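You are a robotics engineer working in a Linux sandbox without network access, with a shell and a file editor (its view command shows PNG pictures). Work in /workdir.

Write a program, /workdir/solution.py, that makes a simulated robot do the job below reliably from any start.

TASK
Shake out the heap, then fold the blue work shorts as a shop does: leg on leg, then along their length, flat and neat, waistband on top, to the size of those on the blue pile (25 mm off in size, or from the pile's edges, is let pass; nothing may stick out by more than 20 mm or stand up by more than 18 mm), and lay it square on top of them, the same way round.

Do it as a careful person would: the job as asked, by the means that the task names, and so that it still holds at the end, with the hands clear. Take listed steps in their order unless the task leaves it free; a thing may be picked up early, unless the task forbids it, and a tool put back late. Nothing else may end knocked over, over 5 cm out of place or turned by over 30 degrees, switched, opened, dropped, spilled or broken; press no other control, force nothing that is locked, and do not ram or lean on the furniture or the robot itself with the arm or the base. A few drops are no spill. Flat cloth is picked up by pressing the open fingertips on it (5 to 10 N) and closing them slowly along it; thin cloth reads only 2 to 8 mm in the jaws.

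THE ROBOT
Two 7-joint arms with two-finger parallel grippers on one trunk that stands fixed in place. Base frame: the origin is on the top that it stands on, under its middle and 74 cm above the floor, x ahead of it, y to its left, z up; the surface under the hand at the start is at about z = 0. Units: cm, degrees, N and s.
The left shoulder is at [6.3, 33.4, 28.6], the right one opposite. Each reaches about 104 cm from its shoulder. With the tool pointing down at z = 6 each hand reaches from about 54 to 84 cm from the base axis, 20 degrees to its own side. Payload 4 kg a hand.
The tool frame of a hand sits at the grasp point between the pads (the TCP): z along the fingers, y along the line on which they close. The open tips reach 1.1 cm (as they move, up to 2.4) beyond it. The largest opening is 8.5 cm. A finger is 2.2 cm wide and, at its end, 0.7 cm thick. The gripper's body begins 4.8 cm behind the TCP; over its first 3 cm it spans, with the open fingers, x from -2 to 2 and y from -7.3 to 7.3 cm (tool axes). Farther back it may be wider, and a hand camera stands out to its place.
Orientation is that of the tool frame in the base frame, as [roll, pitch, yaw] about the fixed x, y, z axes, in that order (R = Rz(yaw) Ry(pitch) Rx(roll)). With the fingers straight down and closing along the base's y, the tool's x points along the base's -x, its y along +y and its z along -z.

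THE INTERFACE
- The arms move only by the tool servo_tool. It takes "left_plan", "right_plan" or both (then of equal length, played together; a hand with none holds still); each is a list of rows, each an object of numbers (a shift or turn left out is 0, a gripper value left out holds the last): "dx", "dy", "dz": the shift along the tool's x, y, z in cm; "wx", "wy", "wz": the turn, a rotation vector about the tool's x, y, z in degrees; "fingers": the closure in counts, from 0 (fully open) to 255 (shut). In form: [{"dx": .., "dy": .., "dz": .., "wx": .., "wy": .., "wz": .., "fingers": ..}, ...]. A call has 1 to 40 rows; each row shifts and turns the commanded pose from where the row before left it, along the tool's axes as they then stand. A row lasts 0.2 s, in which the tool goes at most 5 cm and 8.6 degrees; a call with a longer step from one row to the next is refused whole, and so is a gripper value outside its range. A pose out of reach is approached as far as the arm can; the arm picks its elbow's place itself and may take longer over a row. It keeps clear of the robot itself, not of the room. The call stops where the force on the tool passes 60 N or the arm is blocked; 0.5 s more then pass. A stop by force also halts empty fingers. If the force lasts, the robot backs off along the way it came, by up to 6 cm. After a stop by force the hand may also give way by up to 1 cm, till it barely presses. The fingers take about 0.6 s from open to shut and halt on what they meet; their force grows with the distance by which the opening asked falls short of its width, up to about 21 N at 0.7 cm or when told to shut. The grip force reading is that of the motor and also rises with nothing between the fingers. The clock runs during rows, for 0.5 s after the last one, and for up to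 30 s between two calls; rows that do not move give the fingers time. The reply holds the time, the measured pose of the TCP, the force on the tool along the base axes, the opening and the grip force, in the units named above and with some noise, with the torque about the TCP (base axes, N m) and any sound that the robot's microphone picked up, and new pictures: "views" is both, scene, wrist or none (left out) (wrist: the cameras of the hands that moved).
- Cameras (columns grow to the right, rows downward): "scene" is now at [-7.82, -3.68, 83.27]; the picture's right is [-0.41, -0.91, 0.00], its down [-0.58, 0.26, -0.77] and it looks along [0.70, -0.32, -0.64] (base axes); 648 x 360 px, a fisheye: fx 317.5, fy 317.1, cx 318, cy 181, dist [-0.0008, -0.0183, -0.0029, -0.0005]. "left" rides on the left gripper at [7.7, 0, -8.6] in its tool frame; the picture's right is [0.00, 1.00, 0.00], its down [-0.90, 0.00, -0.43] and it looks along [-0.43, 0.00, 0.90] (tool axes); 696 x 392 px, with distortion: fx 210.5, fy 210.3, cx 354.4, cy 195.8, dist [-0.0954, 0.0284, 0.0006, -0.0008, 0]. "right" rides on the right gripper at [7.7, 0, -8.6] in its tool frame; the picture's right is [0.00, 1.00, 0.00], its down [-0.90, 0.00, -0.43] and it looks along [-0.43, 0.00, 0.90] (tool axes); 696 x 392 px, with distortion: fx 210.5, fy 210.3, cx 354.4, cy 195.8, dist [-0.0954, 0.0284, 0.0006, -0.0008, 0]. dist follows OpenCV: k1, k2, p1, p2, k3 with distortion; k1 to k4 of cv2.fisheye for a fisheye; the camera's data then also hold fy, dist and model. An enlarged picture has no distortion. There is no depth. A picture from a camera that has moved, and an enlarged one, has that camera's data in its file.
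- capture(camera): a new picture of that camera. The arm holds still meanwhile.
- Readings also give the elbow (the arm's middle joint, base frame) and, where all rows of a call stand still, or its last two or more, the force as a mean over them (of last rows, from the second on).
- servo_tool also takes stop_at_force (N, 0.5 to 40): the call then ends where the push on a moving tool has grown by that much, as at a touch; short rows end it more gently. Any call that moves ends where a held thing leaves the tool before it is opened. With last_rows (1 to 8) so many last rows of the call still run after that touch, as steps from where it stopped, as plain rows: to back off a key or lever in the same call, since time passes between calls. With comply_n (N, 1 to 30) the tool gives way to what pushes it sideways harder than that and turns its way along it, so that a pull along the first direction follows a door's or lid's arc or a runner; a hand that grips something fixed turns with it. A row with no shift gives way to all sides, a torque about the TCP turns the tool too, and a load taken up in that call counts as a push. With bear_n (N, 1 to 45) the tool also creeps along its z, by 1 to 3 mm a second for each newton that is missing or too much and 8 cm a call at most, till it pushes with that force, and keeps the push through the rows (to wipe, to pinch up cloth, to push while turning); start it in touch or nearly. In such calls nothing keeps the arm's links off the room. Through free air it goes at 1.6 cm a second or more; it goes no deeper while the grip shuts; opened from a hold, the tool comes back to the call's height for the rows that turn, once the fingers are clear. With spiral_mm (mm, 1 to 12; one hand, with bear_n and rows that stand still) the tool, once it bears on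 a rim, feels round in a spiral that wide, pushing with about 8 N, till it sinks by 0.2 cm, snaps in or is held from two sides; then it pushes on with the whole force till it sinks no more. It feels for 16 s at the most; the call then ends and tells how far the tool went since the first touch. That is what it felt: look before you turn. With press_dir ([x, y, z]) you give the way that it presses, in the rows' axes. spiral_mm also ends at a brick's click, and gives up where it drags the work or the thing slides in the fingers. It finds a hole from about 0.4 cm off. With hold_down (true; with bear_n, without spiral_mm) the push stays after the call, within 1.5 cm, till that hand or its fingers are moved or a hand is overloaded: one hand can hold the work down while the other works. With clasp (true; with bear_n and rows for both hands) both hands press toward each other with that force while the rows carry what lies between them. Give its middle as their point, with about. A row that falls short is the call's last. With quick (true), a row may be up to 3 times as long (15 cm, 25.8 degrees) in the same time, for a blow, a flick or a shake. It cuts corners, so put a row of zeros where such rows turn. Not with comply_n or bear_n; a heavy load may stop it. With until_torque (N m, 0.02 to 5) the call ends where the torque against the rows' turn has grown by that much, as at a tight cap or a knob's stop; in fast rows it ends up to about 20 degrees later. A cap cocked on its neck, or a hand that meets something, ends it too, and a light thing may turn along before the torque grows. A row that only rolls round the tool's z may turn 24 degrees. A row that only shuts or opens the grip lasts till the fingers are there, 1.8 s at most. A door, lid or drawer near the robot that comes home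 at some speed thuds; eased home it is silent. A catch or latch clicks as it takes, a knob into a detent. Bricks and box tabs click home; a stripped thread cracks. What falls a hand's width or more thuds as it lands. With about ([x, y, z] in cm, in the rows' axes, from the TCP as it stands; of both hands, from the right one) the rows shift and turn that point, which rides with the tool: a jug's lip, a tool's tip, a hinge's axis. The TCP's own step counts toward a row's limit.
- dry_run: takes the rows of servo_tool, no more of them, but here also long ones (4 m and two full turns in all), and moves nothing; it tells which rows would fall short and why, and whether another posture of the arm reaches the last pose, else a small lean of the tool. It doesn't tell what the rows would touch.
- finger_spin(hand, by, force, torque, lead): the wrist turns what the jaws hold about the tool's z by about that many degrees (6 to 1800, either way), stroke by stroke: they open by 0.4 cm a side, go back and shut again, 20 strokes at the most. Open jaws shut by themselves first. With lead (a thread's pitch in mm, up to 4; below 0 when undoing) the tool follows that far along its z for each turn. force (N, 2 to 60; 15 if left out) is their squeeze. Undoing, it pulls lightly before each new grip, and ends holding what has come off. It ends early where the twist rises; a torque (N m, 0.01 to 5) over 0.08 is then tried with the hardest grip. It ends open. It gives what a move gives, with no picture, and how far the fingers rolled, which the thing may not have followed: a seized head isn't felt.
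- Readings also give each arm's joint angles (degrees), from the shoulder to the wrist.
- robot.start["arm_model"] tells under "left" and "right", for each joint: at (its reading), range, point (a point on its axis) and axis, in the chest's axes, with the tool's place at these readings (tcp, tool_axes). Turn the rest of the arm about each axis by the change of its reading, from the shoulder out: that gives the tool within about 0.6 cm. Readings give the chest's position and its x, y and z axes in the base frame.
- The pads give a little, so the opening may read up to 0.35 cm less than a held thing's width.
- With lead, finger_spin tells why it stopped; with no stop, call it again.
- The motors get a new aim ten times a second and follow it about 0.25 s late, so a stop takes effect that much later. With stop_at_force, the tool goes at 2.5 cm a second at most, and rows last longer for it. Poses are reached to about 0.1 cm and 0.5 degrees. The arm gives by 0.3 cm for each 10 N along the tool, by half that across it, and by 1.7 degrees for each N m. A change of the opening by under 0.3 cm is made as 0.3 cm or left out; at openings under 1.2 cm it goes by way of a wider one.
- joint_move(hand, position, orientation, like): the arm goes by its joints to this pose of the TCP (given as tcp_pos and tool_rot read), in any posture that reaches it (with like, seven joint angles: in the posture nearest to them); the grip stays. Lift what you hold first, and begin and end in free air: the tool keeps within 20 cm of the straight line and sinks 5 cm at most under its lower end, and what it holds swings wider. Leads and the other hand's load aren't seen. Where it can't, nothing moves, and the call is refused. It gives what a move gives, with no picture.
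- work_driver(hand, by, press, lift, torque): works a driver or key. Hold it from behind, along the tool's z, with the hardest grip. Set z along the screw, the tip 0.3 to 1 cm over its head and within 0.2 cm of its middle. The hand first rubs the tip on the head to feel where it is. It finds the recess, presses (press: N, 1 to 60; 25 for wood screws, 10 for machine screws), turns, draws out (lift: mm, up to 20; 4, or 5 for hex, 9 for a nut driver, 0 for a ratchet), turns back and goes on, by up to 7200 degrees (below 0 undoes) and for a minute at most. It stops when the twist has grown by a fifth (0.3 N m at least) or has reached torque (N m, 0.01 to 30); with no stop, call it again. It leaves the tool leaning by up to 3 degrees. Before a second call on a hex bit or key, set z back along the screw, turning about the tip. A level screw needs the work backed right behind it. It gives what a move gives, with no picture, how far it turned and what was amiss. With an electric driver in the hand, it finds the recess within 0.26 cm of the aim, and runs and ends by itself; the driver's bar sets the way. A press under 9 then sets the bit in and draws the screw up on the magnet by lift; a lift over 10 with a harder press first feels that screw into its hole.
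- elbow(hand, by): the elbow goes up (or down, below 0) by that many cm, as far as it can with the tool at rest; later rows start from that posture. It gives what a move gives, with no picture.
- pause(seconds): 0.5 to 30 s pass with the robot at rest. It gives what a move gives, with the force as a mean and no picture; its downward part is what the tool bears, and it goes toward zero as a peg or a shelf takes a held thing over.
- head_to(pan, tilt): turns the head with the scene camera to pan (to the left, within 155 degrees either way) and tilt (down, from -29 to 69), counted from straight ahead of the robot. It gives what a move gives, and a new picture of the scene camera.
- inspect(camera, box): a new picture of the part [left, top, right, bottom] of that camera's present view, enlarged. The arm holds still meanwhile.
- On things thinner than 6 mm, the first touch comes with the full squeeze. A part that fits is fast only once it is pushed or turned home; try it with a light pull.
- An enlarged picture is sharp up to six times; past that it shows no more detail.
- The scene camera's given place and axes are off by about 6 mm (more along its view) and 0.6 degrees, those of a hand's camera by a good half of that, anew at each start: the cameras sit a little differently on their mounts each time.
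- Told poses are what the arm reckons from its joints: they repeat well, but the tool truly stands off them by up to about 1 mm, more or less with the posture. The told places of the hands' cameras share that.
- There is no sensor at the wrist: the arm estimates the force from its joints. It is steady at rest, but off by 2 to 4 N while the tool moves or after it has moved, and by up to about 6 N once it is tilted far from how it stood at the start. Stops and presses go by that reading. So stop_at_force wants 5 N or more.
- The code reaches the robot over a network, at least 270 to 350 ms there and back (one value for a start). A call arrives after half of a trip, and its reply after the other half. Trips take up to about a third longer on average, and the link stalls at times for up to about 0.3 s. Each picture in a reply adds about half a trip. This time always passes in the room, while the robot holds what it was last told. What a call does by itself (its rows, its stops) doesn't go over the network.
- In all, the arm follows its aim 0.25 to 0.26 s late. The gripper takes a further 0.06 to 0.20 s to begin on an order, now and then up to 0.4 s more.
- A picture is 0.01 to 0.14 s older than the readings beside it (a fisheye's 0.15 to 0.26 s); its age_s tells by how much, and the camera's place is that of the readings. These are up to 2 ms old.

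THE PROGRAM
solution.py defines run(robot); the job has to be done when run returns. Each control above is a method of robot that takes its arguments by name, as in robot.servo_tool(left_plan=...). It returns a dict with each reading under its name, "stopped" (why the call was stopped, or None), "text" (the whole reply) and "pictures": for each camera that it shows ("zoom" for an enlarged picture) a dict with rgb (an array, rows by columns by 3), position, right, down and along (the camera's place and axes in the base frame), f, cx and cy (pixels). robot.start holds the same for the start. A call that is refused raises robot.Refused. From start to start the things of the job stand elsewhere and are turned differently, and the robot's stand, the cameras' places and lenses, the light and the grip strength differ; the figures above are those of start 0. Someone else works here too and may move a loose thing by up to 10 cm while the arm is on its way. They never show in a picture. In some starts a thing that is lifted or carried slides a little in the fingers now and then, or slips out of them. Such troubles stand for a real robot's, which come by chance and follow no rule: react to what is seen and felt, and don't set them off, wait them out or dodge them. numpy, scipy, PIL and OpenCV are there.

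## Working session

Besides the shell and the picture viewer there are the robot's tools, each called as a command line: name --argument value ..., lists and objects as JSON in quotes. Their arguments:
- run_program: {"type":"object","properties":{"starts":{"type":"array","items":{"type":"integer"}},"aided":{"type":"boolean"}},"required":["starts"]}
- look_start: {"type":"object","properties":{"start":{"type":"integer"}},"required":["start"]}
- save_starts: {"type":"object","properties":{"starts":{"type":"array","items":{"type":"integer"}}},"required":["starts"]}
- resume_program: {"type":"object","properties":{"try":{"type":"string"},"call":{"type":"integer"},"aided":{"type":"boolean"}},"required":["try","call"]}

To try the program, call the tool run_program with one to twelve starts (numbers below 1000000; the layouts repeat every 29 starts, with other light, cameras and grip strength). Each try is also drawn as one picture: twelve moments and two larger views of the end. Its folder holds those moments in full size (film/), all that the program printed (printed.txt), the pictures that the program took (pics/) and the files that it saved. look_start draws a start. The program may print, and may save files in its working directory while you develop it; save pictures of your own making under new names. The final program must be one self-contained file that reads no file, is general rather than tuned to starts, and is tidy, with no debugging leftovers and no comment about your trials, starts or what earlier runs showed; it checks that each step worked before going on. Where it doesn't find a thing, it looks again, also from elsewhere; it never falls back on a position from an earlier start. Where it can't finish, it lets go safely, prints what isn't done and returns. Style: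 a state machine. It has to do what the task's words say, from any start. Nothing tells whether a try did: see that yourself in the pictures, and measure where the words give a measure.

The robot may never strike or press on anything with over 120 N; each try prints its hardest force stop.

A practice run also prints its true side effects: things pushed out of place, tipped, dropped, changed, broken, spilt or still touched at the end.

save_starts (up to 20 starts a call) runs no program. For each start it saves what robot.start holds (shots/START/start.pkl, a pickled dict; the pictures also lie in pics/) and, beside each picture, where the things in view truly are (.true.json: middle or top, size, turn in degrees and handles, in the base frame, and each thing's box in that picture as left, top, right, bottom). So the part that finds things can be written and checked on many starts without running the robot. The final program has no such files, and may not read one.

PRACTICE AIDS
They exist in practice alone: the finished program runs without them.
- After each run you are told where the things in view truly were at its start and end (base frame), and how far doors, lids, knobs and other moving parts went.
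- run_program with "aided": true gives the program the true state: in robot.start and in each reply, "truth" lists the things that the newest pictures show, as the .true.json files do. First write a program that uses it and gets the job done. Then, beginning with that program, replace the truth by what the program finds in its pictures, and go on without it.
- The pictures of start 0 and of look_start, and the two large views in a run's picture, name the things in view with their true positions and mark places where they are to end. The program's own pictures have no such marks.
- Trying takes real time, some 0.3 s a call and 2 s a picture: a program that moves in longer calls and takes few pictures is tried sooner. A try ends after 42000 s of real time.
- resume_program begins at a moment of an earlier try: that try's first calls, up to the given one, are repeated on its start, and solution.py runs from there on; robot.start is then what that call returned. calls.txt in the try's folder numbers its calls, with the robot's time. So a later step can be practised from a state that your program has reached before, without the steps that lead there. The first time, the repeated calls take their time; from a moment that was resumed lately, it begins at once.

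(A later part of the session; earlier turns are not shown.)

View /workdir/dev/m.png

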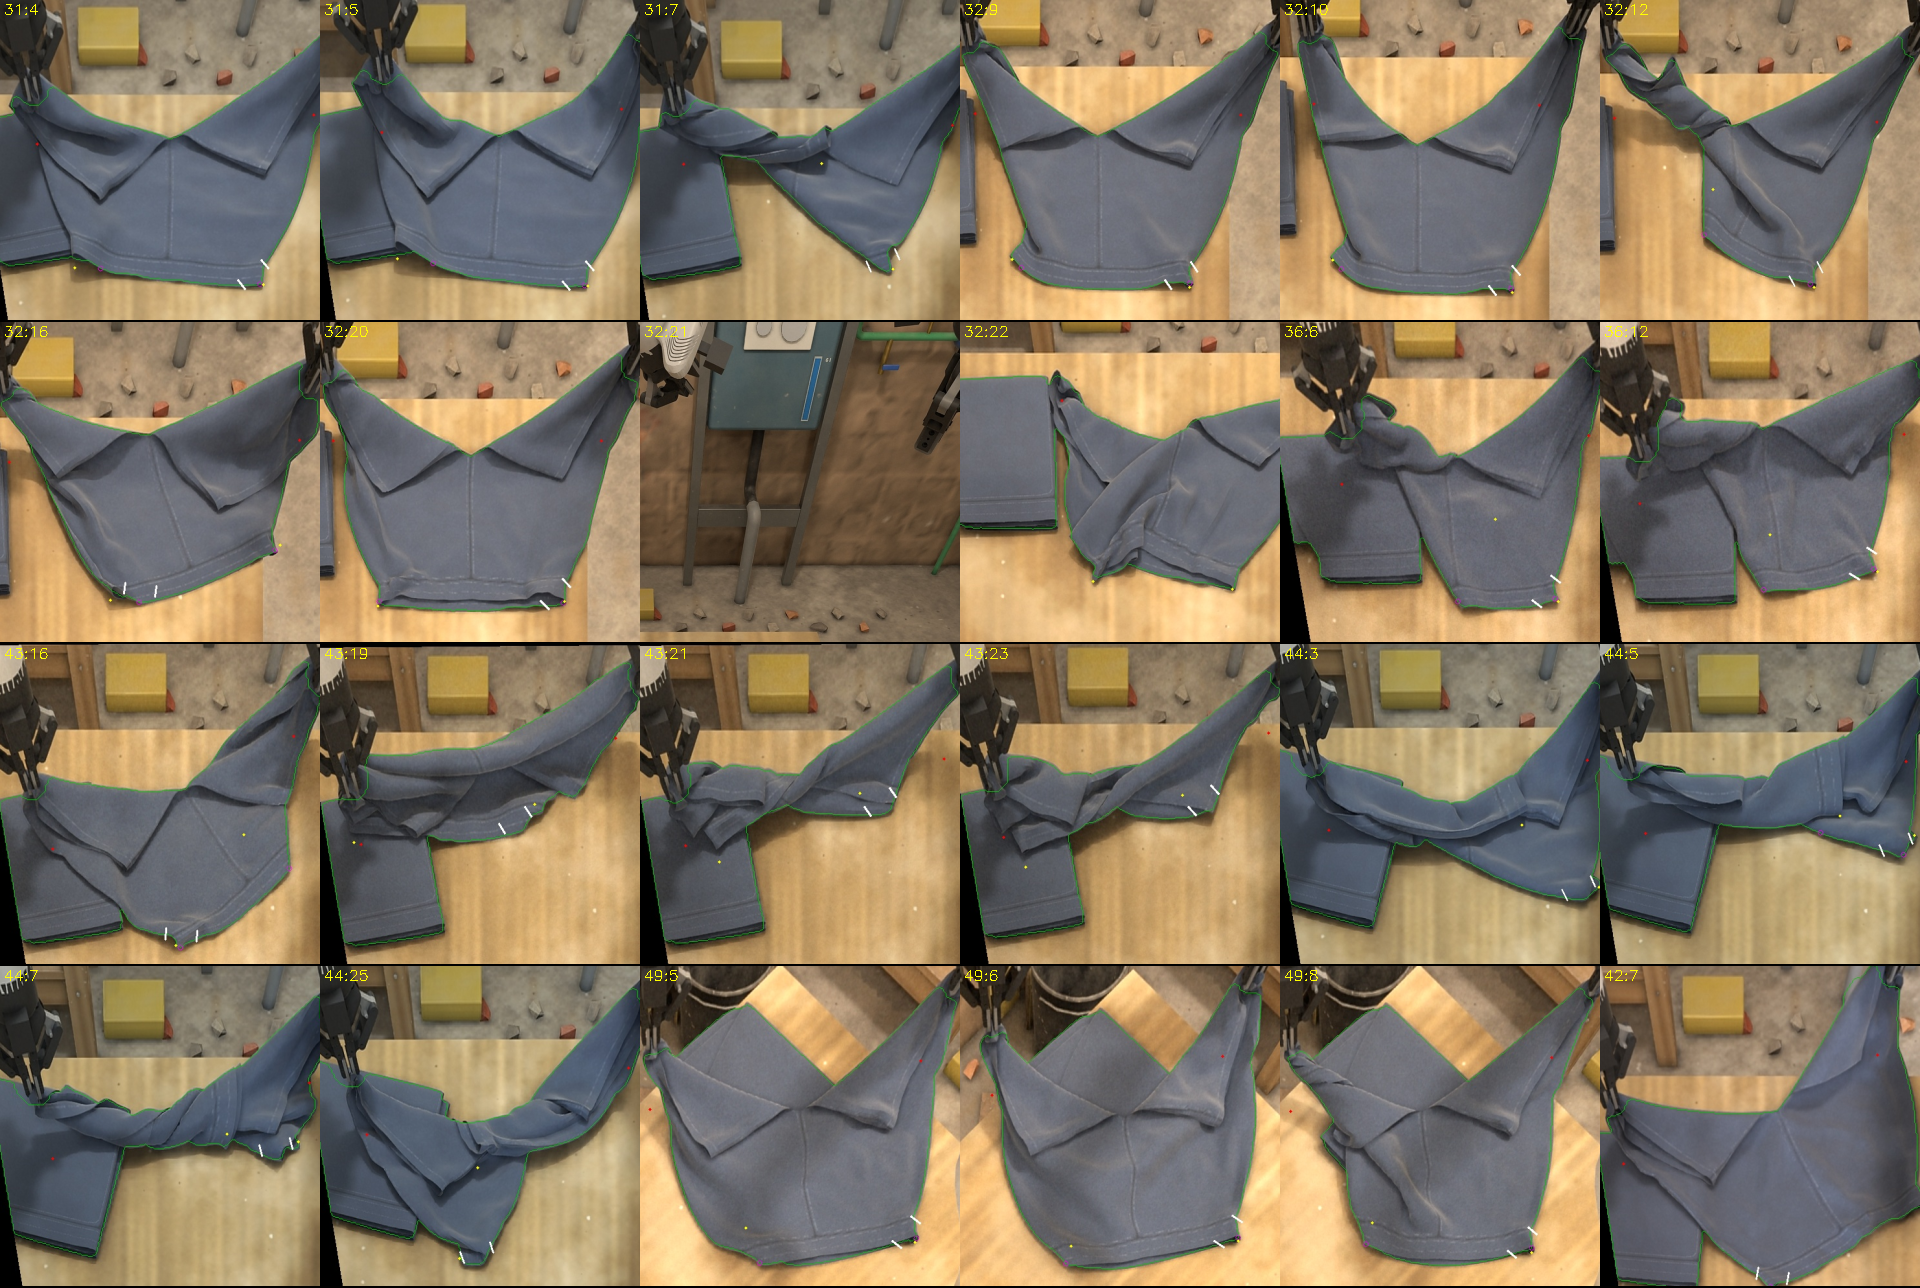

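```bash
cd /workdir; echo 32; awk '/t 579/,/t 608/' runs/043_start32/log.txt | cut -c1-330; echo 42; awk '/ t 88\./,/ t 169/' runs/043_start42/log.txt | grep -v "^   T" | cut -c1-330; echo 46;  awk '/ t 122\./,/ t 159/' runs/043_start46/log.txt | grep -v "^   T" | cut -c1-330; grep -h "STOP" runs/043*/log.txt | cut -c1-150
```

```text
32
  -> t 579.5 cpu 10397 | l [75.5,9.5,11.2,0.0,7.7,-2.7] F[-1,-2,0] w0.44 J[23,63,17,34,-16,76,-13] | r [75.6,-42.3,11.2,-0.0,3.0,-0.1] F[0,1,1] w0.59 J[-2,63,24,35,-22,82,15]
band 33.3
  width 35.5 turns [69. 72.] off -0 whole True
show pair t 579.5 cpu 10402 | l [75.5,9.5,11.2,0.0,7.7,-2.7] F[-1,-2,0] w0.44 J[23,63,17,34,-16,76,-13] | r [75.6,-42.3,11.2,-0.0,3.0,-0.1] F[0,1,1] w0.59 J[-2,63,24,35,-22,82,15]
   T [[74.2, -42.4, 11.4], [74.2, 9.4, 11.5], [42.4, 0.8, 1.0], [43.2, -35.3, 0.9]] neck [41.6, -18.3, 0.2] top 14.4 open 0.62 box [[76.8, -46.3], [77.4, 9.6], [42.4, 0.8], [43.0, -35.7]]
== lay_open
pinch t 590.2 cpu 10472 | l [45.9,-1.6,0.3,-90.1,0.8,0.1] F[2,1,1] w1.45 J[40,48,-2,89,3,42,47] | r [45.7,-33.1,0.3,89.4,0.8,-0.0] F[0,0,4] w0.68 J[0,37,1,117,-1,25,91]
whang t 596.5 cpu 10497 | l [75.6,-7.1,52.9,-124.7,44.9,-26.1] F[-2,0,3] w1.63 J[28,36,-6,34,4,58,93] | r [56.8,-34.0,52.9,54.8,16.8,-0.2] F[0,1,1] w1.48 J[2,20,8,38,-4,106,58]
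   T [[70.0, -45.9, -3.7], [73.1, 8.4, 4.0], [38.3, 2.4, 0.7], [36.8, -24.5, 1.1]] neck [40.5, -7.6, 0.2] top 5.4 open 0.56 box [[71.2, -46.4], [73.8, 9.5], [38.3, 2.4], [36.7, -25.2]]
== check_open
band 18.9
  width 27.1 turns [77. 75.] off 30 whole False
show open t 608.1 cpu 10507 | l [40.0,55.9,26.0,-0.1,-0.0,-0.1] F[2,1,0] w4.05 J[-14,16,27,94,-8,72,42] | r [40.0,-56.0,25.9,-0.2,-0.2,-0.1] F[-2,0,2] w4.0 J[-9,17,33,94,-9,72,44]
42
show pair t 88.8 cpu 1598 | l [57.7,17.8,11.2,25.4,0.1,0.0] F[1,-1,-2] w0.43 J[29,41,22,82,-16,60,-29] | r [78.1,-26.4,11.2,24.9,7.1,0.4] F[1,2,-2] w0.56 J[1,63,-15,35,14,76,15]
== take_apex
apex ['right', 'left'] ['right']
pinch t 97.5 cpu 1893 | l [57.7,17.8,11.2,25.5,0.0,0.1] F[1,1,-1] w0.43 J[29,41,22,82,-16,60,-29] | r [64.3,-34.7,-0.2,54.0,-0.1,0.1] F[0,0,0] w4.0 J[-12,56,-21,75,22,53,41]
== lay_pair
span 54.0
== check_pair
band 12.8
  width 20.6 turns [49. 44.] off -15 whole False
show pair t 113.7 cpu 2436 | l [57.0,19.2,11.0,24.9,0.1,0.0] F[-1,1,-2] w0.43 J[25,39,17,84,-13,58,-30] | r [79.0,-28.4,11.0,24.6,7.9,0.3] F[0,3,0] w4.0 J[2,63,-8,34,8,75,18]
== take_apex
apex ['left', 'right'] ['left', 'right']
pinch t 125.1 cpu 2764 | l [24.1,-7.1,0.6,22.6,-0.0,-0.4] F[0,2,8] w0.4 J[75,41,14,108,-17,33,-72] | r [79.0,-28.3,11.0,24.6,7.9,0.3] F[-1,3,0] w4.0 J[2,63,-8,34,8,75,18]
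== lay_pair
span 53.9
== check_pair
band 4.4
show pair t 141.4 cpu 3295 | l [56.9,18.9,11.0,24.7,-0.0,-0.1] F[-2,-1,0] w0.4 J[34,41,32,85,-24,61,-21] | r [78.8,-27.9,11.2,25.0,7.8,0.8] F[0,4,0] w4.0 J[2,63,-8,35,7,75,19]
== take_apex
apex ['left', 'right'] ['left', 'right']
pinch t 152.8 cpu 3561 | l [17.8,5.6,0.3,-1.7,-1.0,0.0] F[0,0,7] w0.84 J[75,32,13,134,-28,16,-35] | r [78.8,-27.9,11.2,25.1,7.8,0.8] F[0,4,0] w4.0 J[2,63,-8,34,7,75,19]
== lay_pair
span 54.0
== check_pair
band 11.8
  width 30.2 turns [55. 71.] off 3 whole False
show pair t 169.2 cpu 3999 | l [57.0,18.9,11.1,24.7,0.0,-0.1] F[-2,1,-2] w0.4 J[39,44,42,85,-31,63,-16] | r [78.8,-27.9,11.0,25.0,7.7,0.4] F[0,2,-1] w4.0 J[3,63,-4,35,4,75,20]
46
show pair t 122.9 cpu 2905 | l [66.6,16.8,11.1,10.2,0.0,-0.1] F[1,-1,1] w0.43 J[22,52,18,58,-15,72,-17] | r [75.5,-34.6,10.9,9.7,1.9,0.0] F[-2,0,1] w0.52 J[-5,63,-15,34,14,82,6]
== lay_open
STOP stopped in row 12 (left hand): the force on the tool passed its limit at 82 N (the readings are from after the stop); the commanded pose is now the measured one
SETBACK a move was stopped: stopped in row 12 (left hand): the force on the tool passed its limit at 82 N (the readings are from after the stop); the commanded pose is now the measured one
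setback t 128.8 cpu 3021 | l [48.0,9.4,3.2,-94.6,0.1,0.5] F[-2,-2,1] w4.84 J[26,42,-6,98,7,41,59] | r [45.1,-23.6,2.7,86.0,-0.6,-0.1] F[1,0,1] w4.64 J[-8,40,-30,113,33,37,42]
== recover
== take_heap
heap right [45.75  1.75] area 1132 t 138.6 cpu 3126 | l [40.0,56.0,25.9,-0.0,0.0,0.1] F[0,-2,0] w4.97 J[-35,15,-1,93,0,72,34] | r [40.0,-56.0,26.0,-0.2,0.1,0.1] F[0,2,2] w5.04 J[-36,15,-2,93,0,72,34]
pinch t 152.1 cpu 3427 | l [40.0,56.0,26.0,-0.0,0.0,0.1] F[0,-2,2] w4.97 J[-35,15,-1,93,0,72,34] | r [45.9,1.7,0.3,41.4,0.3,-0.3] F[1,0,7] w0.56 J[33,49,-14,88,15,44,-12]
== shake_out
hang L 52.7 t 159.6 cpu 3632 | l [40.0,56.0,26.0,-0.0,0.0,0.1] F[1,-1,2] w4.97 J[-35,15,-1,93,0,72,34] | r [36.7,-1.8,78.7,8.6,39.2,41.1] F[3,-2,-3] w0.52 J[26,-1,-16,34,-4,90,-36]
STOP stopped in row 1 (left hand): the arm was blocked (hand on the other arm); the commanded pose is now the measured one
STOP stopped in row 1 (left hand): the arm was blocked (hand on the other arm); the commanded pose is now the measured one
STOP stopped in row 1 (left hand): the arm was blocked (hand on the other arm); the commanded pose is now the measured one
STOP stopped in row 15 (right hand): the held thing left the tool; the commanded pose is now the measured one
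STOP stopped in row 14 (left hand): the arm was blocked (arm near the other arm); the commanded pose is now the measured one
STOP stopped in row 23 (left hand): the force on the tool passed its limit at 68 N (the readings are from after the stop); the commanded pose is now t
STOP stopped in row 3 (right hand): the held thing left the tool; the commanded pose is now the measured one
STOP stopped in row 1 (left hand): the arm was blocked (hand on the other arm); the commanded pose is now the measured one
STOP stopped in row 12 (left hand): the force on the tool passed its limit at 82 N (the readings are from after the stop); the commanded pose is now t
STOP stopped in row 4 (right hand): the held thing left the tool; the commanded pose is now the measured one
```

```bash
cd /workdir; for s in 31 36 43 41; do echo "#### $s"; grep -n -A14 "== take_cross_fold" runs/043_start$s/log.txt | grep -v "   T" | grep -v "^--" | sed 's/left_wrist_torque[^|]*|//; s/right_wrist_torque[^|]*|//; s/chest position.*axes[^|]*|//' | cut -c1-700 | head -34; done
```

```text
#### 31
133:== take_cross_fold
134-fold [23.5  0.9] [44.4 29.4] 0.051
135-pinch t 401.8 cpu 8605 | l [51.9,-14.6,0.7,47.1,0.4,-0.8] F[-3,0,9] w0.47 J[54,63,20,54,-20,65,-82] | r [39.9,-26.4,0.5,47.5,-0.2,0.1] F[1,-1,9] w0.73 J[18,34,10,126,-16,21,52]
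136-lifted t 404.3 cpu 8646 | l [51.6,-14.3,2.9,47.2,0.4,-0.2] F[2,-1,0] w0.39 J[54,62,21,54,-20,67,-83] | r [39.8,-26.4,3.1,47.5,-0.4,0.1] F[3,1,-2] w0.31 J[20,30,12,125,-14,26,51]
137:== take_cross_fold
138-fold [23.5  0.9] [44.4 29.4] 0.051
139-SHORT 2.8 time: 422.1 | left_tcp_pos: [52.4, -13.13, 2.75] | left_tool_rot: [-177.2, -4.5, -134.0] | left_ft_force: [14.8, 40.9, -2.7] |  left_width: 5.85 | left_grip_force: 0.2 | left_joint angles: [35.6, 62.0, -16.9, 58.8, 12.3, 58.0, 84.2] | left_elbow: [36.5, 11.91, 48.5] | right_tcp_pos: [40.33, -25.1, 3.73] | right_tool_rot: [-178.3, -5.7, 45.5] | right_ft_force: [-11.2, -39.2, 2.9] |  right_width: 5.8 | right_grip_force: 0.0 | right_joint angles: [9.9, 32.4, 1.7, 127.8, -19.5, 17.2, 55.5] | right_elbow: [28.31, -29.7, 64.11] | left joints allow a turn about the tool's z of: [110.0, -280.0] | right joints allow a turn about the tool's z of: [270.0, -210.0] |  head pan, tilt: [0.1, 
140-SHORT 3.3 time: 423.2 | left_tcp_pos: [52.49, -12.65, 2.63] | left_tool_rot: [-178.1, -3.6, -133.7] | left_ft_force: [19.7, 47.6, -8.1] |  left_width: 5.85 | left_grip_force: 0.0 | left_joint angles: [35.9, 62.3, -16.6, 58.1, 12.9, 59.3, 83.7] | left_elbow: [36.52, 11.71, 48.31] | left hand out of reach, approached as far as the arm can: row 1 (row 1: the arm would meet the other arm; short by 2.2 cm and 4.0 degrees) | right_tcp_pos: [40.42, -25.23, 3.71] | right_tool_rot: [-179.2, -4.0, 46.1] | right_ft_force: [-18.5, -46.9, 7.2] |  right_width: 5.8 | right_grip_force: 0.0 | right_joint angles: [13.5, 32.6, 4.9, 127.0, -18.0, 18.6, 53.7] | right_elbow: [28.19, -28.2, 64.0] | right hand 
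141-STOP stopped in row 1 (left hand): the arm was blocked (hand on the other arm); the commanded pose is now the measured one
142-SETBACK a move was stopped: stopped in row 1 (left hand): the arm was blocked (hand on the other arm); the commanded pose is now the measured one
143-setback t 424.1 cpu 8830 | l [52.4,-13.0,0.3,-134.3,-1.6,-5.2] F[-1,0,0] w5.85 J[35,62,-17,59,12,58,85] | r [40.5,-24.8,1.4,45.6,3.3,5.2] F[2,-4,0] w5.8 J[9,32,1,128,-18,16,54]
144-== recover
145-== take_heap
146-heap left [ 23.   -13.25] area 1033 t 435.5 cpu 8871 | l [40.0,56.0,25.9,0.0,0.1,-0.0] F[0,-1,0] w4.84 J[-34,15,0,93,0,72,34] | r [40.0,-56.0,26.0,-0.2,0.1,-0.1] F[1,-1,0] w4.99 J[-35,15,-1,93,0,72,34]
147-pinch t 451.4 cpu 9001 | l [23.1,-13.4,0.6,-70.0,0.3,-0.1] F[1,2,7] w0.83 J[57,47,-21,96,24,41,-20] | r [40.0,-56.0,26.0,-0.1,0.1,-0.2] F[1,-2,-1] w4.99 J[-35,15,-1,93,0,72,34]
148-== shake_out
149-hang L 51.6 t 459.1 cpu 9074 | l [29.3,-12.0,78.6,-22.1,26.9,-53.1] F[2,0,-2] w0.81 J[47,4,-19,33,3,83,-42] | r [39.9,-56.0,26.0,-0.1,0.1,0.3] F[2,0,0] w4.99 J[-35,15,-1,93,0,72,34]
151-== take_tail
217:== take_cross_fold
218-fold [22.6  0.4] [44.4 28.4] 0.078
219-pinch t 679.7 cpu 10657 | l [51.1,-15.0,0.9,-135.3,-1.2,-3.0] F[5,19,9] w0.81 J[39,63,-16,55,12,62,83] | r [38.0,-27.3,0.5,45.1,0.6,2.4] F[-9,-20,9] w1.09 J[-2,34,-12,130,16,17,21]
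220-lifted t 681.4 cpu 10676 | l [51.0,-15.0,3.2,-135.2,-1.2,-3.3] F[7,19,5] w0.31 J[39,61,-16,54,12,64,83] | r [37.9,-27.3,2.9,45.0,0.1,2.4] F[-7,-19,-7] w0.99 J[-4,30,-15,129,14,22,23]
221-SHORT 4.9 time: 688.6 | left_tcp_pos: [36.75, 53.6, 31.39] | left_tool_rot: [-177.1, -1.4, 1.3] | left_ft_force: [-2.0, -0.7, 0.0] |  left_width: 5.25 | left_grip_force: 0.0 | left_joint angles: [-14.3, 6.9, 20.8, 98.4, -0.9, 72.5, 33.9] | left_elbow: [10.89, 34.9, 70.33] | right_tcp_pos: [41.41, -54.29, 29.59] | right_tool_rot: [177.8, 0.7, 1.1] | right_ft_force: [3.3, 0.3, 0.3] |  right_width: 5.25 | right_grip_force: 0.0 | right_joint angles: [-28.1, 14.9, 1.9, 91.3, 1.8, 73.3, 30.5] | right_elbow: [15.29, -38.61, 69.19] | left joints allow a turn about the tool's z of: [140.0, -210.0] | right joints allow a turn about the tool's z of: [270.0, -200.0] |  head pan, tilt: [0.1, 52.1] | 
222:== take_cross_fold
223-fold [22.6  0.4] [44.4 28.4] 0.078
224-SHORT 2.6 time: 694.1 | left_tcp_pos: [51.0, -14.59, 3.83] | left_tool_rot: [-176.1, -5.6, -136.3] | left_ft_force: [13.0, 45.3, 7.5] |  left_width: 5.85 | left_grip_force: 0.1 | left_joint angles: [36.5, 60.7, -17.3, 60.0, 11.2, 57.1, 85.6] | left_elbow: [35.71, 11.7, 49.39] | right_tcp_pos: [38.64, -26.29, 3.02] | right_tool_rot: [-176.8, -4.9, 43.8] | right_ft_force: [-11.6, -47.0, -6.7] |  right_width: 5.85 | right_grip_force: 0.1 | right_joint angles: [-6.4, 34.6, -17.1, 129.5, 15.8, 15.5, 21.2] | right_elbow: [29.51, -36.2, 63.31] | left joints allow a turn about the tool's z of: [110.0, -280.0] | right joints allow a turn about the tool's z of: [270.0, -210.0] |  head pan, tilt: [
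225-STOP stopped in row 1 (left hand): the arm was blocked (hand on the other arm); the commanded pose is now the measured one
226-SETBACK a move was stopped: stopped in row 1 (left hand): the arm was blocked (hand on the other arm); the commanded pose is now the measured one
227-setback t 695.6 cpu 10754 | l [51.8,-14.8,1.9,-138.5,-1.2,-6.4] F[1,-1,0] w5.85 J[36,61,-18,58,12,59,88] | r [38.4,-25.2,0.5,44.2,1.5,6.8] F[0,-3,0] w5.85 J[-7,35,-18,130,16,14,20]
228-== recover
229-== take_heap
230-heap right [ 66.25 -20.75] area 999 t 706.1 cpu 10780 | l [40.0,56.0,26.0,-0.1,0.2,-0.1] F[0,-1,0] w5.04 J[-34,15,0,93,0,72,35] | r [40.0,-56.0,26.0,0.0,0.1,0.3] F[2,0,-1] w5.07 J[-36,16,-2,93,0,72,34]
231-pinch t 720.3 cpu 10883 | l [40.0,56.0,26.0,-0.1,0.3,-0.1] F[-1,-2,0] w5.04 J[-34,15,0,93,0,72,34] | r [66.4,-20.9,0.3,11.6,0.3,-0.4] F[0,-2,6] w0.44 J[9,58,-5,67,6,56,-4]
232-== shake_out
#### 36
231:== take_cross_fold
232-fold [24.1  0.6] [45.4 28.3] 0.079
233-pinch t 636.8 cpu 10938 | l [53.0,-14.5,0.4,46.9,0.4,-0.5] F[0,1,8] w0.89 J[48,64,9,51,-9,65,-88] | r [40.5,-27.1,0.5,47.0,0.6,-0.1] F[1,3,9] w0.43 J[10,34,0,125,0,20,37]
234-lifted t 638.8 cpu 10954 | l [52.7,-14.5,2.8,46.9,0.1,-0.1] F[0,0,-2] w0.84 J[49,63,9,50,-9,68,-88] | r [40.3,-27.1,3.1,46.9,0.2,-0.2] F[1,4,-1] w0.41 J[10,30,0,124,0,25,37]
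235:== take_cross_fold
236-fold [24.1  0.6] [45.4 28.3] 0.079
237-SHORT 1.7 time: 652.5 | left_tcp_pos: [52.62, -14.19, 2.75] | left_tool_rot: [-178.3, -3.6, -134.4] | left_ft_force: [12.7, 26.6, -1.7] |  left_width: 5.81 | left_grip_force: 0.1 | left_joint angles: [33.8, 65.6, -26.4, 53.5, 22.8, 63.4, 79.1] | left_elbow: [38.1, 12.3, 46.2] | right_tcp_pos: [40.61, -27.09, 3.34] | right_tool_rot: [-178.7, -3.9, 44.6] | right_ft_force: [-11.8, -25.8, 2.0] |  right_width: 5.81 | right_grip_force: 0.0 | right_joint angles: [2.6, 33.5, -5.2, 126.6, -2.0, 17.7, 39.7] | right_elbow: [29.2, -32.51, 63.71] | left joints allow a turn about the tool's z of: [110.0, -280.0] | right joints allow a turn about the tool's z of: [280.0, -210.0] |  head pan, tilt: [0.0
238-STOP stopped in row 1 (left hand): the arm was blocked (hand on the other arm); the commanded pose is now the measured one
239-SETBACK a move was stopped: stopped in row 1 (left hand): the arm was blocked (hand on the other arm); the commanded pose is now the measured one
240-setback t 653.6 cpu 11022 | l [52.8,-14.4,0.3,-134.9,-1.6,-4.5] F[0,1,0] w5.81 J[33,66,-27,54,22,63,80] | r [40.7,-26.7,0.8,44.9,1.9,4.4] F[-2,2,0] w5.81 J[1,34,-6,127,-2,17,40]
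241-== recover
242-== take_heap
243-heap left [ 23.25 -14.25] area 1006 t 668.6 cpu 11088 | l [40.1,55.9,26.0,-0.0,0.1,-0.0] F[0,0,0] w5.09 J[-34,15,0,93,0,72,34] | r [40.0,-56.1,26.0,-0.1,0.1,-0.0] F[0,2,-1] w4.97 J[-36,15,-1,93,0,72,34]
244-pinch t 684.8 cpu 11191 | l [23.2,-14.4,0.6,-70.0,0.1,-0.3] F[2,0,7] w0.79 J[57,48,-21,94,23,42,-19] | r [40.0,-56.0,26.0,-0.0,0.1,-0.1] F[0,1,-1] w4.97 J[-35,15,-1,93,0,72,34]
245-== shake_out
246-hang L 47.9 t 692.2 cpu 11253 | l [27.8,-16.6,78.4,-13.8,24.4,-56.4] F[1,5,-6] w0.65 J[50,7,-23,34,7,78,-55] | r [40.0,-56.0,26.0,-0.0,0.1,-0.1] F[0,1,-1] w4.99 J[-35,15,-1,93,0,72,34]
248-== take_tail
249-show tail t 698.3 cpu 11297 | l [37.3,37.5,26.0,-13.9,-7.6,-1.5] F[0,-1,-1] w0.6 J[-2,9,8,102,-1,77,24] | r [40.0,-56.0,26.0,-0.0,0.1,-0.1] F[-1,1,-1] w4.97 J[-35,15,-1,93,0,72,34]
#### 43
61:== take_cross_fold
62-fold [28.1  0.6] [44.8 29.6] 0.046
63-pinch t 201.5 cpu 4561 | l [55.9,-10.3,0.3,51.3,0.5,-0.8] F[-2,-2,10] w0.99 J[45,63,12,54,-12,63,-86] | r [42.3,-26.7,0.5,51.7,0.5,0.1] F[2,-1,11] w0.73 J[5,36,-7,122,10,22,32]
64-lifted t 202.9 cpu 4617 | l [55.7,-10.1,2.6,51.3,0.2,-0.3] F[-2,-1,-2] w0.88 J[46,61,12,53,-12,66,-86] | r [42.0,-26.7,3.2,51.7,0.1,0.2] F[0,0,-1] w0.73 J[4,32,-8,121,9,28,33]
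65-== lay_on_pile
66-carried t 207.2 cpu 4757 | l [28.5,30.0,37.1,98.4,-19.9,2.6] F[0,-2,-2] w0.84 J[30,3,24,91,-1,106,-104] | r [31.6,8.7,37.0,98.4,-0.2,-0.1] F[-1,0,-1] w0.68 J[42,28,-32,58,14,98,30]
67-fhang t 210.0 cpu 4845 | l [28.5,30.0,37.1,98.4,-19.9,2.6] F[1,-2,-3] w0.84 J[29,3,23,91,-1,106,-104] | r [31.6,8.7,36.9,98.8,-0.2,-0.1] F[0,-1,0] w0.68 J[42,28,-32,58,14,98,30]
69-show placed t 221.8 cpu 5131 | l [39.9,56.0,25.9,0.2,0.2,0.0] F[0,-1,-1] w3.52 J[-69,22,-49,92,17,74,17] | r [39.9,-56.1,25.5,-0.2,0.1,0.2] F[1,0,0] w3.48 J[-46,16,-15,93,4,71,30]
71-FINAL placed own [[14.4, 4.6], [-5.8, 14.9], [-4.3, 16.2], [3.2, 12.9], [-14.6, 13.8]] z [3.4, 0.1, 4.7, 4.2] top 7.3 quad [[-15.6, -11.2], [13.7, -11.7], [15.4, 4.7], [-18.4, 13.7]]
72-== pat_flat
73-elbow left t 221.8 cpu 5131 | l [39.9,56.0,25.9,0.2,0.2,0.0] F[0,-1,-1] w3.52 J[-69,22,-49,92,17,74,17] | r [39.9,-56.1,25.5,-0.2,0.1,0.2] F[1,0,0] w3.48 J[-46,16,-15,93,4,71,30]
74-  -> t 224.5 cpu 5133 | l [39.9,56.0,25.9,0.2,0.2,0.0] F[-1,-2,-1] w3.52 J[-63,20,-40,92,13,73,21] | r [39.9,-56.1,25.5,-0.2,0.1,0.2] F[1,0,0] w3.48 J[-46,16,-15,93,4,71,30]
75-show placed t 270.6 cpu 6104 | l [40.0,55.9,26.1,0.1,0.0,-0.2] F[0,0,-2] w2.49 J[-59,19,-34,92,10,73,24] | r [39.9,-56.0,25.5,-0.2,0.1,0.2] F[0,0,0] w3.48 J[-46,16,-15,93,4,71,30]
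241:== take_cross_fold
242-fold [23.3  1.1] [43.4 28.1] 0.08
243-pinch t 802.0 cpu 12083 | l [54.4,-13.6,0.8,-137.1,-1.2,-3.7] F[6,16,9] w0.44 J[35,65,-20,51,16,64,87] | r [40.8,-25.3,0.4,42.6,-0.1,2.0] F[-8,-17,9] w0.79 J[10,35,0,124,-5,21,37]
244-lifted t 803.3 cpu 12098 | l [54.2,-13.5,3.1,-137.2,-1.1,-3.5] F[6,15,5] w0.4 J[35,64,-20,50,16,67,87] | r [40.6,-25.3,2.8,42.4,-0.3,2.1] F[-8,-17,-8] w0.68 J[10,31,0,123,-5,25,37]
245-STOP stopped in row 3 (right hand): the held thing left the tool; the commanded pose is now the measured one
246-SHORT 73.1 time: 823.8 | left_tcp_pos: [54.12, -14.19, 14.61] | left_tool_rot: [-176.9, -5.8, -138.8] | left_ft_force: [-1.6, -1.0, -1.9] |  left_width: 5.19 | left_grip_force: 0.0 | left_joint angles: [34.4, 58.8, -22.5, 43.9, 13.5, 76.8, 89.9] | left_elbow: [35.9, 13.2, 50.59] | right_tcp_pos: [40.73, -25.35, 14.33] | right_tool_rot: [-178.0, -2.7, 41.8] | right_ft_force: [0.5, 0.4, 1.1] |  right_width: 5.19 | right_grip_force: 0.0 | right_joint angles: [10.5, 18.9, 1.3, 118.6, -5.4, 41.5, 36.5] | right_elbow: [19.5, -31.01, 68.39] | left joints allow a turn about the tool's z of: [90.0, -290.0] | right joints allow a turn about the tool's z of: [280.0, -220.0] |  head pan, tilt: [0.1,
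247-SHORT 1.9 time: 826.8 | left_tcp_pos: [38.77, 55.84, 29.86] | left_tool_rot: [-178.9, -1.1, 1.0] | left_ft_force: [-1.7, -1.8, -0.7] |  left_width: 5.19 | left_grip_force: 0.1 | left_joint angles: [-25.0, 12.1, 12.3, 94.5, -2.4, 72.0, 36.6] | left_elbow: [13.9, 37.29, 69.7] | right_tcp_pos: [40.22, -55.85, 28.9] | right_tool_rot: [179.2, 0.1, 0.2] | right_ft_force: [0.8, 1.8, 2.0] |  right_width: 5.19 | right_grip_force: 0.1 | right_joint angles: [-17.3, 15.3, 21.0, 92.9, -5.0, 72.5, 39.3] | right_elbow: [16.61, -36.91, 69.1] | left joints allow a turn about the tool's z of: [140.0, -270.0] | right joints allow a turn about the tool's z of: [270.0, -140.0] |  head pan, tilt: [0.1, 52.0]
248:== take_cross_fold
249-fold [23.3  1.1] [43.4 28.1] 0.08
250-pinch t 842.4 cpu 12415 | l [52.2,-14.5,0.6,-138.7,0.5,-3.3] F[-7,24,10] w0.84 J[36,64,-21,56,20,61,84] | r [42.8,-24.6,0.6,40.8,0.1,3.4] F[7,-23,7] w0.73 J[8,36,-3,120,-5,23,35]
251-lifted t 843.6 cpu 12429 | l [52.1,-14.6,2.8,-138.8,0.1,-3.3] F[-8,23,-2] w0.73 J[36,62,-22,55,19,64,84] | r [42.6,-24.6,2.9,40.4,-0.5,3.4] F[7,-24,-2] w0.64 J[8,33,-2,119,-5,28,35]
252-== lay_on_pile
253-SHORT 30.9 time: 847.9 | left_tcp_pos: [43.42, -0.31, 35.6] | left_tool_rot: [-179.4, -0.3, -122.9] | left_ft_force: [-9.9, 43.4, -15.5] |  left_width: 0.73 | left_grip_force: 10.4 | left_joint angles: [34.2, 26.5, -12.8, 63.7, 5.5, 89.7, 77.2] | left_elbow: [21.78, 23.01, 66.31] | left hand out of reach, approached as far as the arm can: row 6 (row 6: the arm would meet the other arm; short by 1.0 cm and 1.0 degrees) | right_tcp_pos: [37.87, -12.23, 34.53] | right_tool_rot: [-178.0, -7.0, 54.9] | right_ft_force: [10.3, -43.4, 14.0] |  right_width: 0.64 | right_grip_force: 24.2 | right_joint angles: [72.2, 6.1, 49.0, 95.3, -10.2, 75.9, 33.5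] | right_elbow: [8.21, -28.5, 70.41] | right ha
254-STOP stopped in row 1 (left hand): the arm was blocked (hand on the other arm); the commanded pose is now the measured one
255-SETBACK a move was stopped: stopped in row 1 (left hand): the arm was blocked (hand on the other arm); the commanded pose is now the measured one
256-setback t 849.0 cpu 12478 | l [43.3,-0.7,33.2,-123.9,0.2,-1.9] F[-2,-1,0] w0.73 J[33,26,-13,64,5,88,78] | r [37.9,-12.0,32.1,54.3,2.2,8.4] F[0,-2,0] w0.64 J[71,6,49,96,-11,75,34]
257-== recover
258-REFUSED unwind right
259-SHORT 1.4 time: 856.2 | left_tcp_pos: [43.72, -0.82, 39.63] | left_tool_rot: [-176.1, -7.1, -123.0] | left_ft_force: [-1.6, -1.3, -2.5] |  left_width: 0.64 | left_grip_force: 8.3 | left_joint angles: [29.5, 24.4, -14.5, 60.4, -0.4, 90.8, 80.2] | left_elbow: [21.2, 25.0, 66.99] | right_tcp_pos: [40.53, -55.31, 27.3] | right_tool_rot: [-178.5, -1.0, 0.3] | right_ft_force: [-0.4, 0.9, 0.7] |  right_width: 5.04 | right_grip_force: 0.0 | right_joint angles: [9.9, 23.8, 63.7, 95.5, -23.8, 75.3, 58.6] | right_elbow: [23.39, -30.88, 66.81] | right joints allow a turn about the tool's z of: [270.0, -130.0] |  head pan, tilt: [0.1, 52.0] | stops so far: 2, the hardest at 62 N
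260-elbow right t 856.2 cpu 12527 | l [43.7,-1.2,37.3,-122.8,-0.6,-8.1] F[-2,-1,-2] w0.64 J[30,24,-14,60,0,91,80] | r [40.6,-55.2,24.9,0.3,1.0,1.5] F[0,1,1] w5.04 J[10,24,64,96,-24,75,59]
261-  -> t 858.0 cpu 12538 | l [43.7,-1.2,37.3,-122.8,-0.5,-8.1] F[-2,-1,-2] w0.64 J[30,24,-14,60,0,91,80] | r [40.6,-55.3,24.9,0.3,1.0,1.6] F[0,2,1] w5.04 J[-3,18,43,95,-15,72,49]
#### 41
88:== take_cross_fold
89-fold [26.2  1.6] [45.1 28.2] 0.08
90-STOP stopped in row 14 (left hand): the arm was blocked (arm near the other arm); the commanded pose is now the measured one
91-SETBACK a move was stopped: stopped in row 14 (left hand): the arm was blocked (arm near the other arm); the commanded pose is now the measured one
92-setback t 286.0 cpu 6709 | l [51.9,-15.2,14.0,19.3,15.1,6.1] F[-1,-1,-1] w5.18 J[60,53,16,53,4,70,-72] | r [30.1,-35.5,13.9,19.4,-11.5,-4.8] F[-1,2,0] w5.18 J[-1,13,-1,124,6,54,15]
93-== recover
94-== take_heap
95-heap right [ 55.5 -41. ] area 1053 t 299.2 cpu 6727 | l [40.0,56.0,26.0,-0.1,0.1,0.2] F[1,1,0] w5.18 J[-35,15,-1,93,0,72,34] | r [40.0,-56.0,26.0,0.1,0.2,0.0] F[-1,1,0] w4.9 J[-35,15,-1,93,0,72,34]
96-pinch t 312.3 cpu 6998 | l [40.0,56.0,26.0,-0.1,0.1,0.2] F[1,1,-1] w5.18 J[-35,15,-1,93,0,72,34] | r [55.5,-41.1,0.5,-9.3,-0.4,-0.0] F[0,0,7] w0.72 J[-10,46,-1,94,1,40,-1]
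97-== shake_out
98-hang L 61.5 t 321.3 cpu 7204 | l [40.0,56.0,26.1,-0.1,0.1,-0.3] F[1,1,-2] w5.18 J[-35,16,-1,92,0,72,34] | r [27.2,19.4,78.5,46.9,24.3,59.2] F[-2,-2,-5] w0.61 J[45,8,-34,36,13,73,-25]
100-== take_tail
101-show tail t 326.1 cpu 7306 | l [40.0,56.0,26.1,-0.1,0.1,-0.3] F[1,1,-2] w5.18 J[-35,16,-1,92,0,72,34] | r [36.9,-34.6,33.1,46.6,-11.0,0.8] F[-2,1,-2] w0.47 J[-6,9,-4,89,0,93,49]
216:== take_cross_fold
217-fold [27.1  0.3] [46.  28.6] 0.067
218-SHORT 11.3 time: 651.5 | left_tcp_pos: [48.95, -22.04, 14.49] | left_tool_rot: [178.3, -9.9, 27.4] | left_ft_force: [0.8, 0.4, -0.4] |  left_width: 5.18 | left_grip_force: 0.0 | left_joint angles: [59.2, 61.3, 11.2, 35.8, -0.2, 80.1, -81.3] | left_elbow: [25.4, 1.51, 48.71] | left hand out of reach, approached as far as the arm can: row 14 (row 14: the arm would meet the other arm; short by 2.3 cm and 1.0 degrees) | right_tcp_pos: [30.07, -33.18, 14.43] | right_tool_rot: [-179.9, 11.9, 27.6] | right_ft_force: [-0.4, 1.0, 0.9] |  right_width: 5.29 | right_grip_force: 0.1 | right_joint angles: [11.0, 14.1, 7.1, 127.6, 3.9, 49.4, 20.9] | right_elbow: [16.3, -31.6, 69.4] | left joints allow 
219-SHORT 9.5 time: 653.4 | left_tcp_pos: [48.63, -22.48, 12.81] | left_tool_rot: [178.7, -9.7, 27.4] | left_ft_force: [0.6, 0.8, 0.4] |  left_width: 5.18 | left_grip_force: 0.1 | left_joint angles: [59.5, 62.7, 11.1, 35.7, -0.4, 79.3, -81.9] | left_elbow: [25.5, 1.0, 47.7] | left hand out of reach, approached as far as the arm can: row 1 (row 1: the arm would meet the other arm; short by 7.2 cm and 2.0 degrees) | right_tcp_pos: [29.99, -33.15, 6.01] | right_tool_rot: [-179.9, 11.9, 28.1] | right_ft_force: [-2.2, 1.7, 0.6] |  right_width: 5.29 | right_grip_force: 0.1 | right_joint angles: [10.1, 27.3, 6.4, 133.4, 3.5, 30.4, 20.8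] | right_elbow: [25.2, -30.09, 65.9] | left joints allow a turn
220-SHORT 5.0 time: 654.7 | left_tcp_pos: [48.27, -23.29, 8.35] | left_tool_rot: [179.1, -10.0, 27.8] | left_ft_force: [1.0, 0.6, -0.6] |  left_width: 5.18 | left_grip_force: 0.1 | left_joint angles: [60.3, 66.3, 11.3, 36.1, -0.5, 76.1, -83.6] | left_elbow: [25.6, -0.3, 45.4] | left hand out of reach, approached as far as the arm can: row 2 (row 2: the arm would meet the other arm; short by 4.8 cm and 1.0 degrees) | right_tcp_pos: [30.0, -33.21, 3.46] | right_tool_rot: [179.6, 12.2, 28.0] | right_ft_force: [-2.0, 0.8, 1.6] |  right_width: 5.29 | right_grip_force: 0.1 | right_joint angles: [10.6, 32.0, 6.7, 134.3, 3.8, 24.9, 19.8] | right_elbow: [28.1, -29.39, 64.19] | left joints allow a tur
221-SHORT 3.9 time: 655.9 | left_tcp_pos: [48.16, -23.49, 7.32] | left_tool_rot: [179.6, -10.2, 27.8] | left_ft_force: [0.7, 0.3, -0.3] |  left_width: 5.18 | left_grip_force: 0.0 | left_joint angles: [60.6, 67.6, 11.4, 35.0, -0.4, 76.3, -83.9] | left_elbow: [25.6, -0.7, 44.5] | left hand out of reach, approached as far as the arm can: row 1 (row 1: the arm would meet the other arm; short by 4.0 cm and 1.0 degrees) | right_tcp_pos: [30.11, -33.21, 3.49] | right_tool_rot: [-179.9, 11.9, 28.0] | right_ft_force: [-1.9, 0.6, 1.3] |  right_width: 5.29 | right_grip_force: 0.0 | right_joint angles: [9.6, 31.9, 6.1, 134.2, 3.5, 25.0, 20.6] | right_elbow: [28.06, -29.82, 64.3] | left joints allow a tu
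222-pinch t 660.2 cpu 10805 | l [49.0,-23.0,1.9,27.7,9.2,4.4] F[0,1,-1] w0.0 J[60,70,11,37,0,73,-84] | r [29.6,-33.5,0.8,27.9,-10.4,-5.3] F[-1,2,11] w0.76 J[9,33,6,134,3,24,21]
223-SHORT 81.4 time: 667.2 | left_tcp_pos: [49.01, -23.04, 10.6] | left_tool_rot: [178.5, -10.3, 28.0] | left_ft_force: [1.7, 1.6, -0.4] |  left_width: 5.18 | left_grip_force: 0.0 | left_joint angles: [73.1, 75.7, 80.8, 36.4, -65.5, 90.4, -64.5] | left_elbow: [18.91, -5.91, 38.28] | left hand out of reach, approached as far as the arm can: row 3 (row 3: the arm would meet the other arm; short by 5.2 cm and 2.0 degrees) | right_tcp_pos: [30.02, -33.19, 16.21] | right_tool_rot: [-179.9, 11.7, 28.0] | right_ft_force: [-1.7, 1.0, -0.7] |  right_width: 5.18 | right_grip_force: 0.0 | right_joint angles: [10.0, 11.6, 5.8, 126.2, 4.3, 53.1, 20.9] | right_elbow: [14.5, -32.1, 69.81] | left joints all
224-elbow left t 667.2 cpu 10876 | l [49.4,-22.9,8.2,27.9,9.8,3.5] F[2,2,0] w5.18 J[73,76,81,36,-66,90,-64] | r [29.6,-33.4,13.9,28.0,-10.4,-5.4] F[-2,1,-1] w5.18 J[10,12,6,126,4,53,21]
225-  -> t 670.1 cpu 10878 | l [49.4,-22.9,8.2,27.9,9.8,3.4] F[2,1,0] w5.18 J[64,66,29,36,-17,78,-77] | r [29.6,-33.4,13.8,28.0,-10.5,-5.5] F[-2,1,-1] w5.18 J[10,12,6,126,4,53,21]
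226-SHORT 80.9 time: 671.2 | left_tcp_pos: [49.01, -23.04, 13.27] | left_tool_rot: [177.3, -10.2, 28.2] | left_ft_force: [1.4, 1.1, -1.5] |  left_width: 5.18 | left_grip_force: 0.0 | left_joint angles: [64.4, 63.6, 29.2, 35.9, -16.6, 79.4, -77.0] | left_elbow: [22.91, -0.81, 46.99] | left hand out of reach, approached as far as the arm can: row 1 (row 1: the arm would meet the other arm; short by 3.0 cm and 1.0 degrees) | right_tcp_pos: [30.02, -33.3, 16.38] | right_tool_rot: [-179.9, 11.8, 28.0] | right_ft_force: [-0.9, 2.4, -1.9] |  right_width: 5.18 | right_grip_force: 0.1 | right_joint angles: [9.8, 11.4, 5.9, 125.9, 4.4, 53.5, 21.2] | right_elbow: [14.4, -32.11, 69.8] | left joints allo
227:== take_cross_fold
228-fold [27.1  0.3] [46.  28.6] 0.067
229-SHORT 12.2 time: 680.0 | left_tcp_pos: [48.11, -21.75, 15.11] | left_tool_rot: [178.6, -9.7, 27.0] | left_ft_force: [1.3, 1.0, -0.8] |  left_width: 5.8 | left_grip_force: 0.1 | left_joint angles: [64.6, 60.7, 28.4, 38.5, -15.6, 80.6, -75.4] | left_elbow: [22.39, 0.01, 48.91] | left hand out of reach, approached as far as the arm can: row 14 (row 14: the arm would meet the other arm; short by 3.6 cm and 2.0 degrees) | right_tcp_pos: [31.29, -32.43, 14.34] | right_tool_rot: [179.8, 9.1, 27.8] | right_ft_force: [-3.1, 0.6, -0.6] |  right_width: 5.8 | right_grip_force: 0.0 | right_joint angles: [9.6, 13.7, 5.0, 127.6, 3.6, 47.1, 20.5] | right_elbow: [16.0, -31.9, 69.41] | left joints allow a
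230-SHORT 12.2 time: 681.7 | left_tcp_pos: [48.12, -21.73, 15.08] | left_tool_rot: [178.6, -9.7, 27.1] | left_ft_force: [1.3, 1.2, -0.9] |  left_width: 5.8 | left_grip_force: 0.0 | left_joint angles: [64.6, 60.8, 28.4, 38.5, -15.6, 80.6, -75.4] | left_elbow: [22.39, 0.01, 48.91] | left hand out of reach, approached as far as the arm can: row 1 (row 1: the arm would meet the other arm; short by 3.6 cm and 2.0 degrees) | right_tcp_pos: [31.21, -32.42, 14.48] | right_tool_rot: [-179.8, 8.9, 27.9] | right_ft_force: [-0.8, 1.7, -0.5] |  right_width: 5.8 | right_grip_force: 0.1 | right_joint angles: [9.1, 13.4, 4.9, 127.7, 3.0, 47.2, 21.4] | right_elbow: [15.81, -32.0, 69.5] | left joints allow a 
231-SHORT 11.5 time: 682.7 | left_tcp_pos: [47.91, -21.96, 14.46] | left_tool_rot: [178.6, -9.7, 27.0] | left_ft_force: [1.0, 0.6, -0.2] |  left_width: 5.8 | left_grip_force: 0.0 | left_joint angles: [64.9, 61.1, 28.3, 38.9, -15.6, 80.0, -75.7] | left_elbow: [22.29, -0.2, 48.59] | left hand out of reach, approached as far as the arm can: row 1 (row 1: the arm would meet the other arm; short by 4.3 cm and 1.0 degrees) | right_tcp_pos: [31.2, -32.53, 10.17] | right_tool_rot: [-179.7, 9.0, 27.8] | right_ft_force: [-1.5, 1.8, 1.0] |  right_width: 5.8 | right_grip_force: 0.0 | right_joint angles: [8.6, 19.8, 4.8, 131.0, 2.9, 37.6, 21.4] | right_elbow: [20.2, -31.38, 68.2] | left joints allow a tu
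232-SHORT 9.5 time: 683.9 | left_tcp_pos: [47.69, -22.58, 12.59] | left_tool_rot: [179.1, -9.9, 27.5] | left_ft_force: [1.4, 0.7, 0.8] |  left_width: 5.8 | left_grip_force: 0.0 | left_joint angles: [65.1, 63.3, 28.3, 37.6, -15.7, 79.7, -77.1] | left_elbow: [22.41, -1.01, 47.19] | left hand out of reach, approached as far as the arm can: row 1 (row 1: the arm would meet the other arm; short by 2.6 cm and 1.0 degrees) | right_tcp_pos: [31.12, -32.49, 8.08] | right_tool_rot: [179.7, 9.1, 28.3] | right_ft_force: [-2.2, 2.4, 1.0] |  right_width: 5.8 | right_grip_force: 0.1 | right_joint angles: [9.3, 23.0, 4.9, 132.6, 3.6, 32.7, 20.5] | right_elbow: [22.39, -30.89, 67.3] | left joints allow a tur
233-SETBACK an arm can't get where it should
234-setback t 683.9 cpu 10889 | l [48.1,-22.4,10.2,27.4,9.2,3.8] F[1,1,1] w5.8 J[65,63,28,38,-16,80,-77] | r [30.8,-32.7,5.7,28.3,-7.9,-4.6] F[-2,2,1] w5.8 J[9,23,5,133,4,33,20]
235-== recover
236-== take_heap
```

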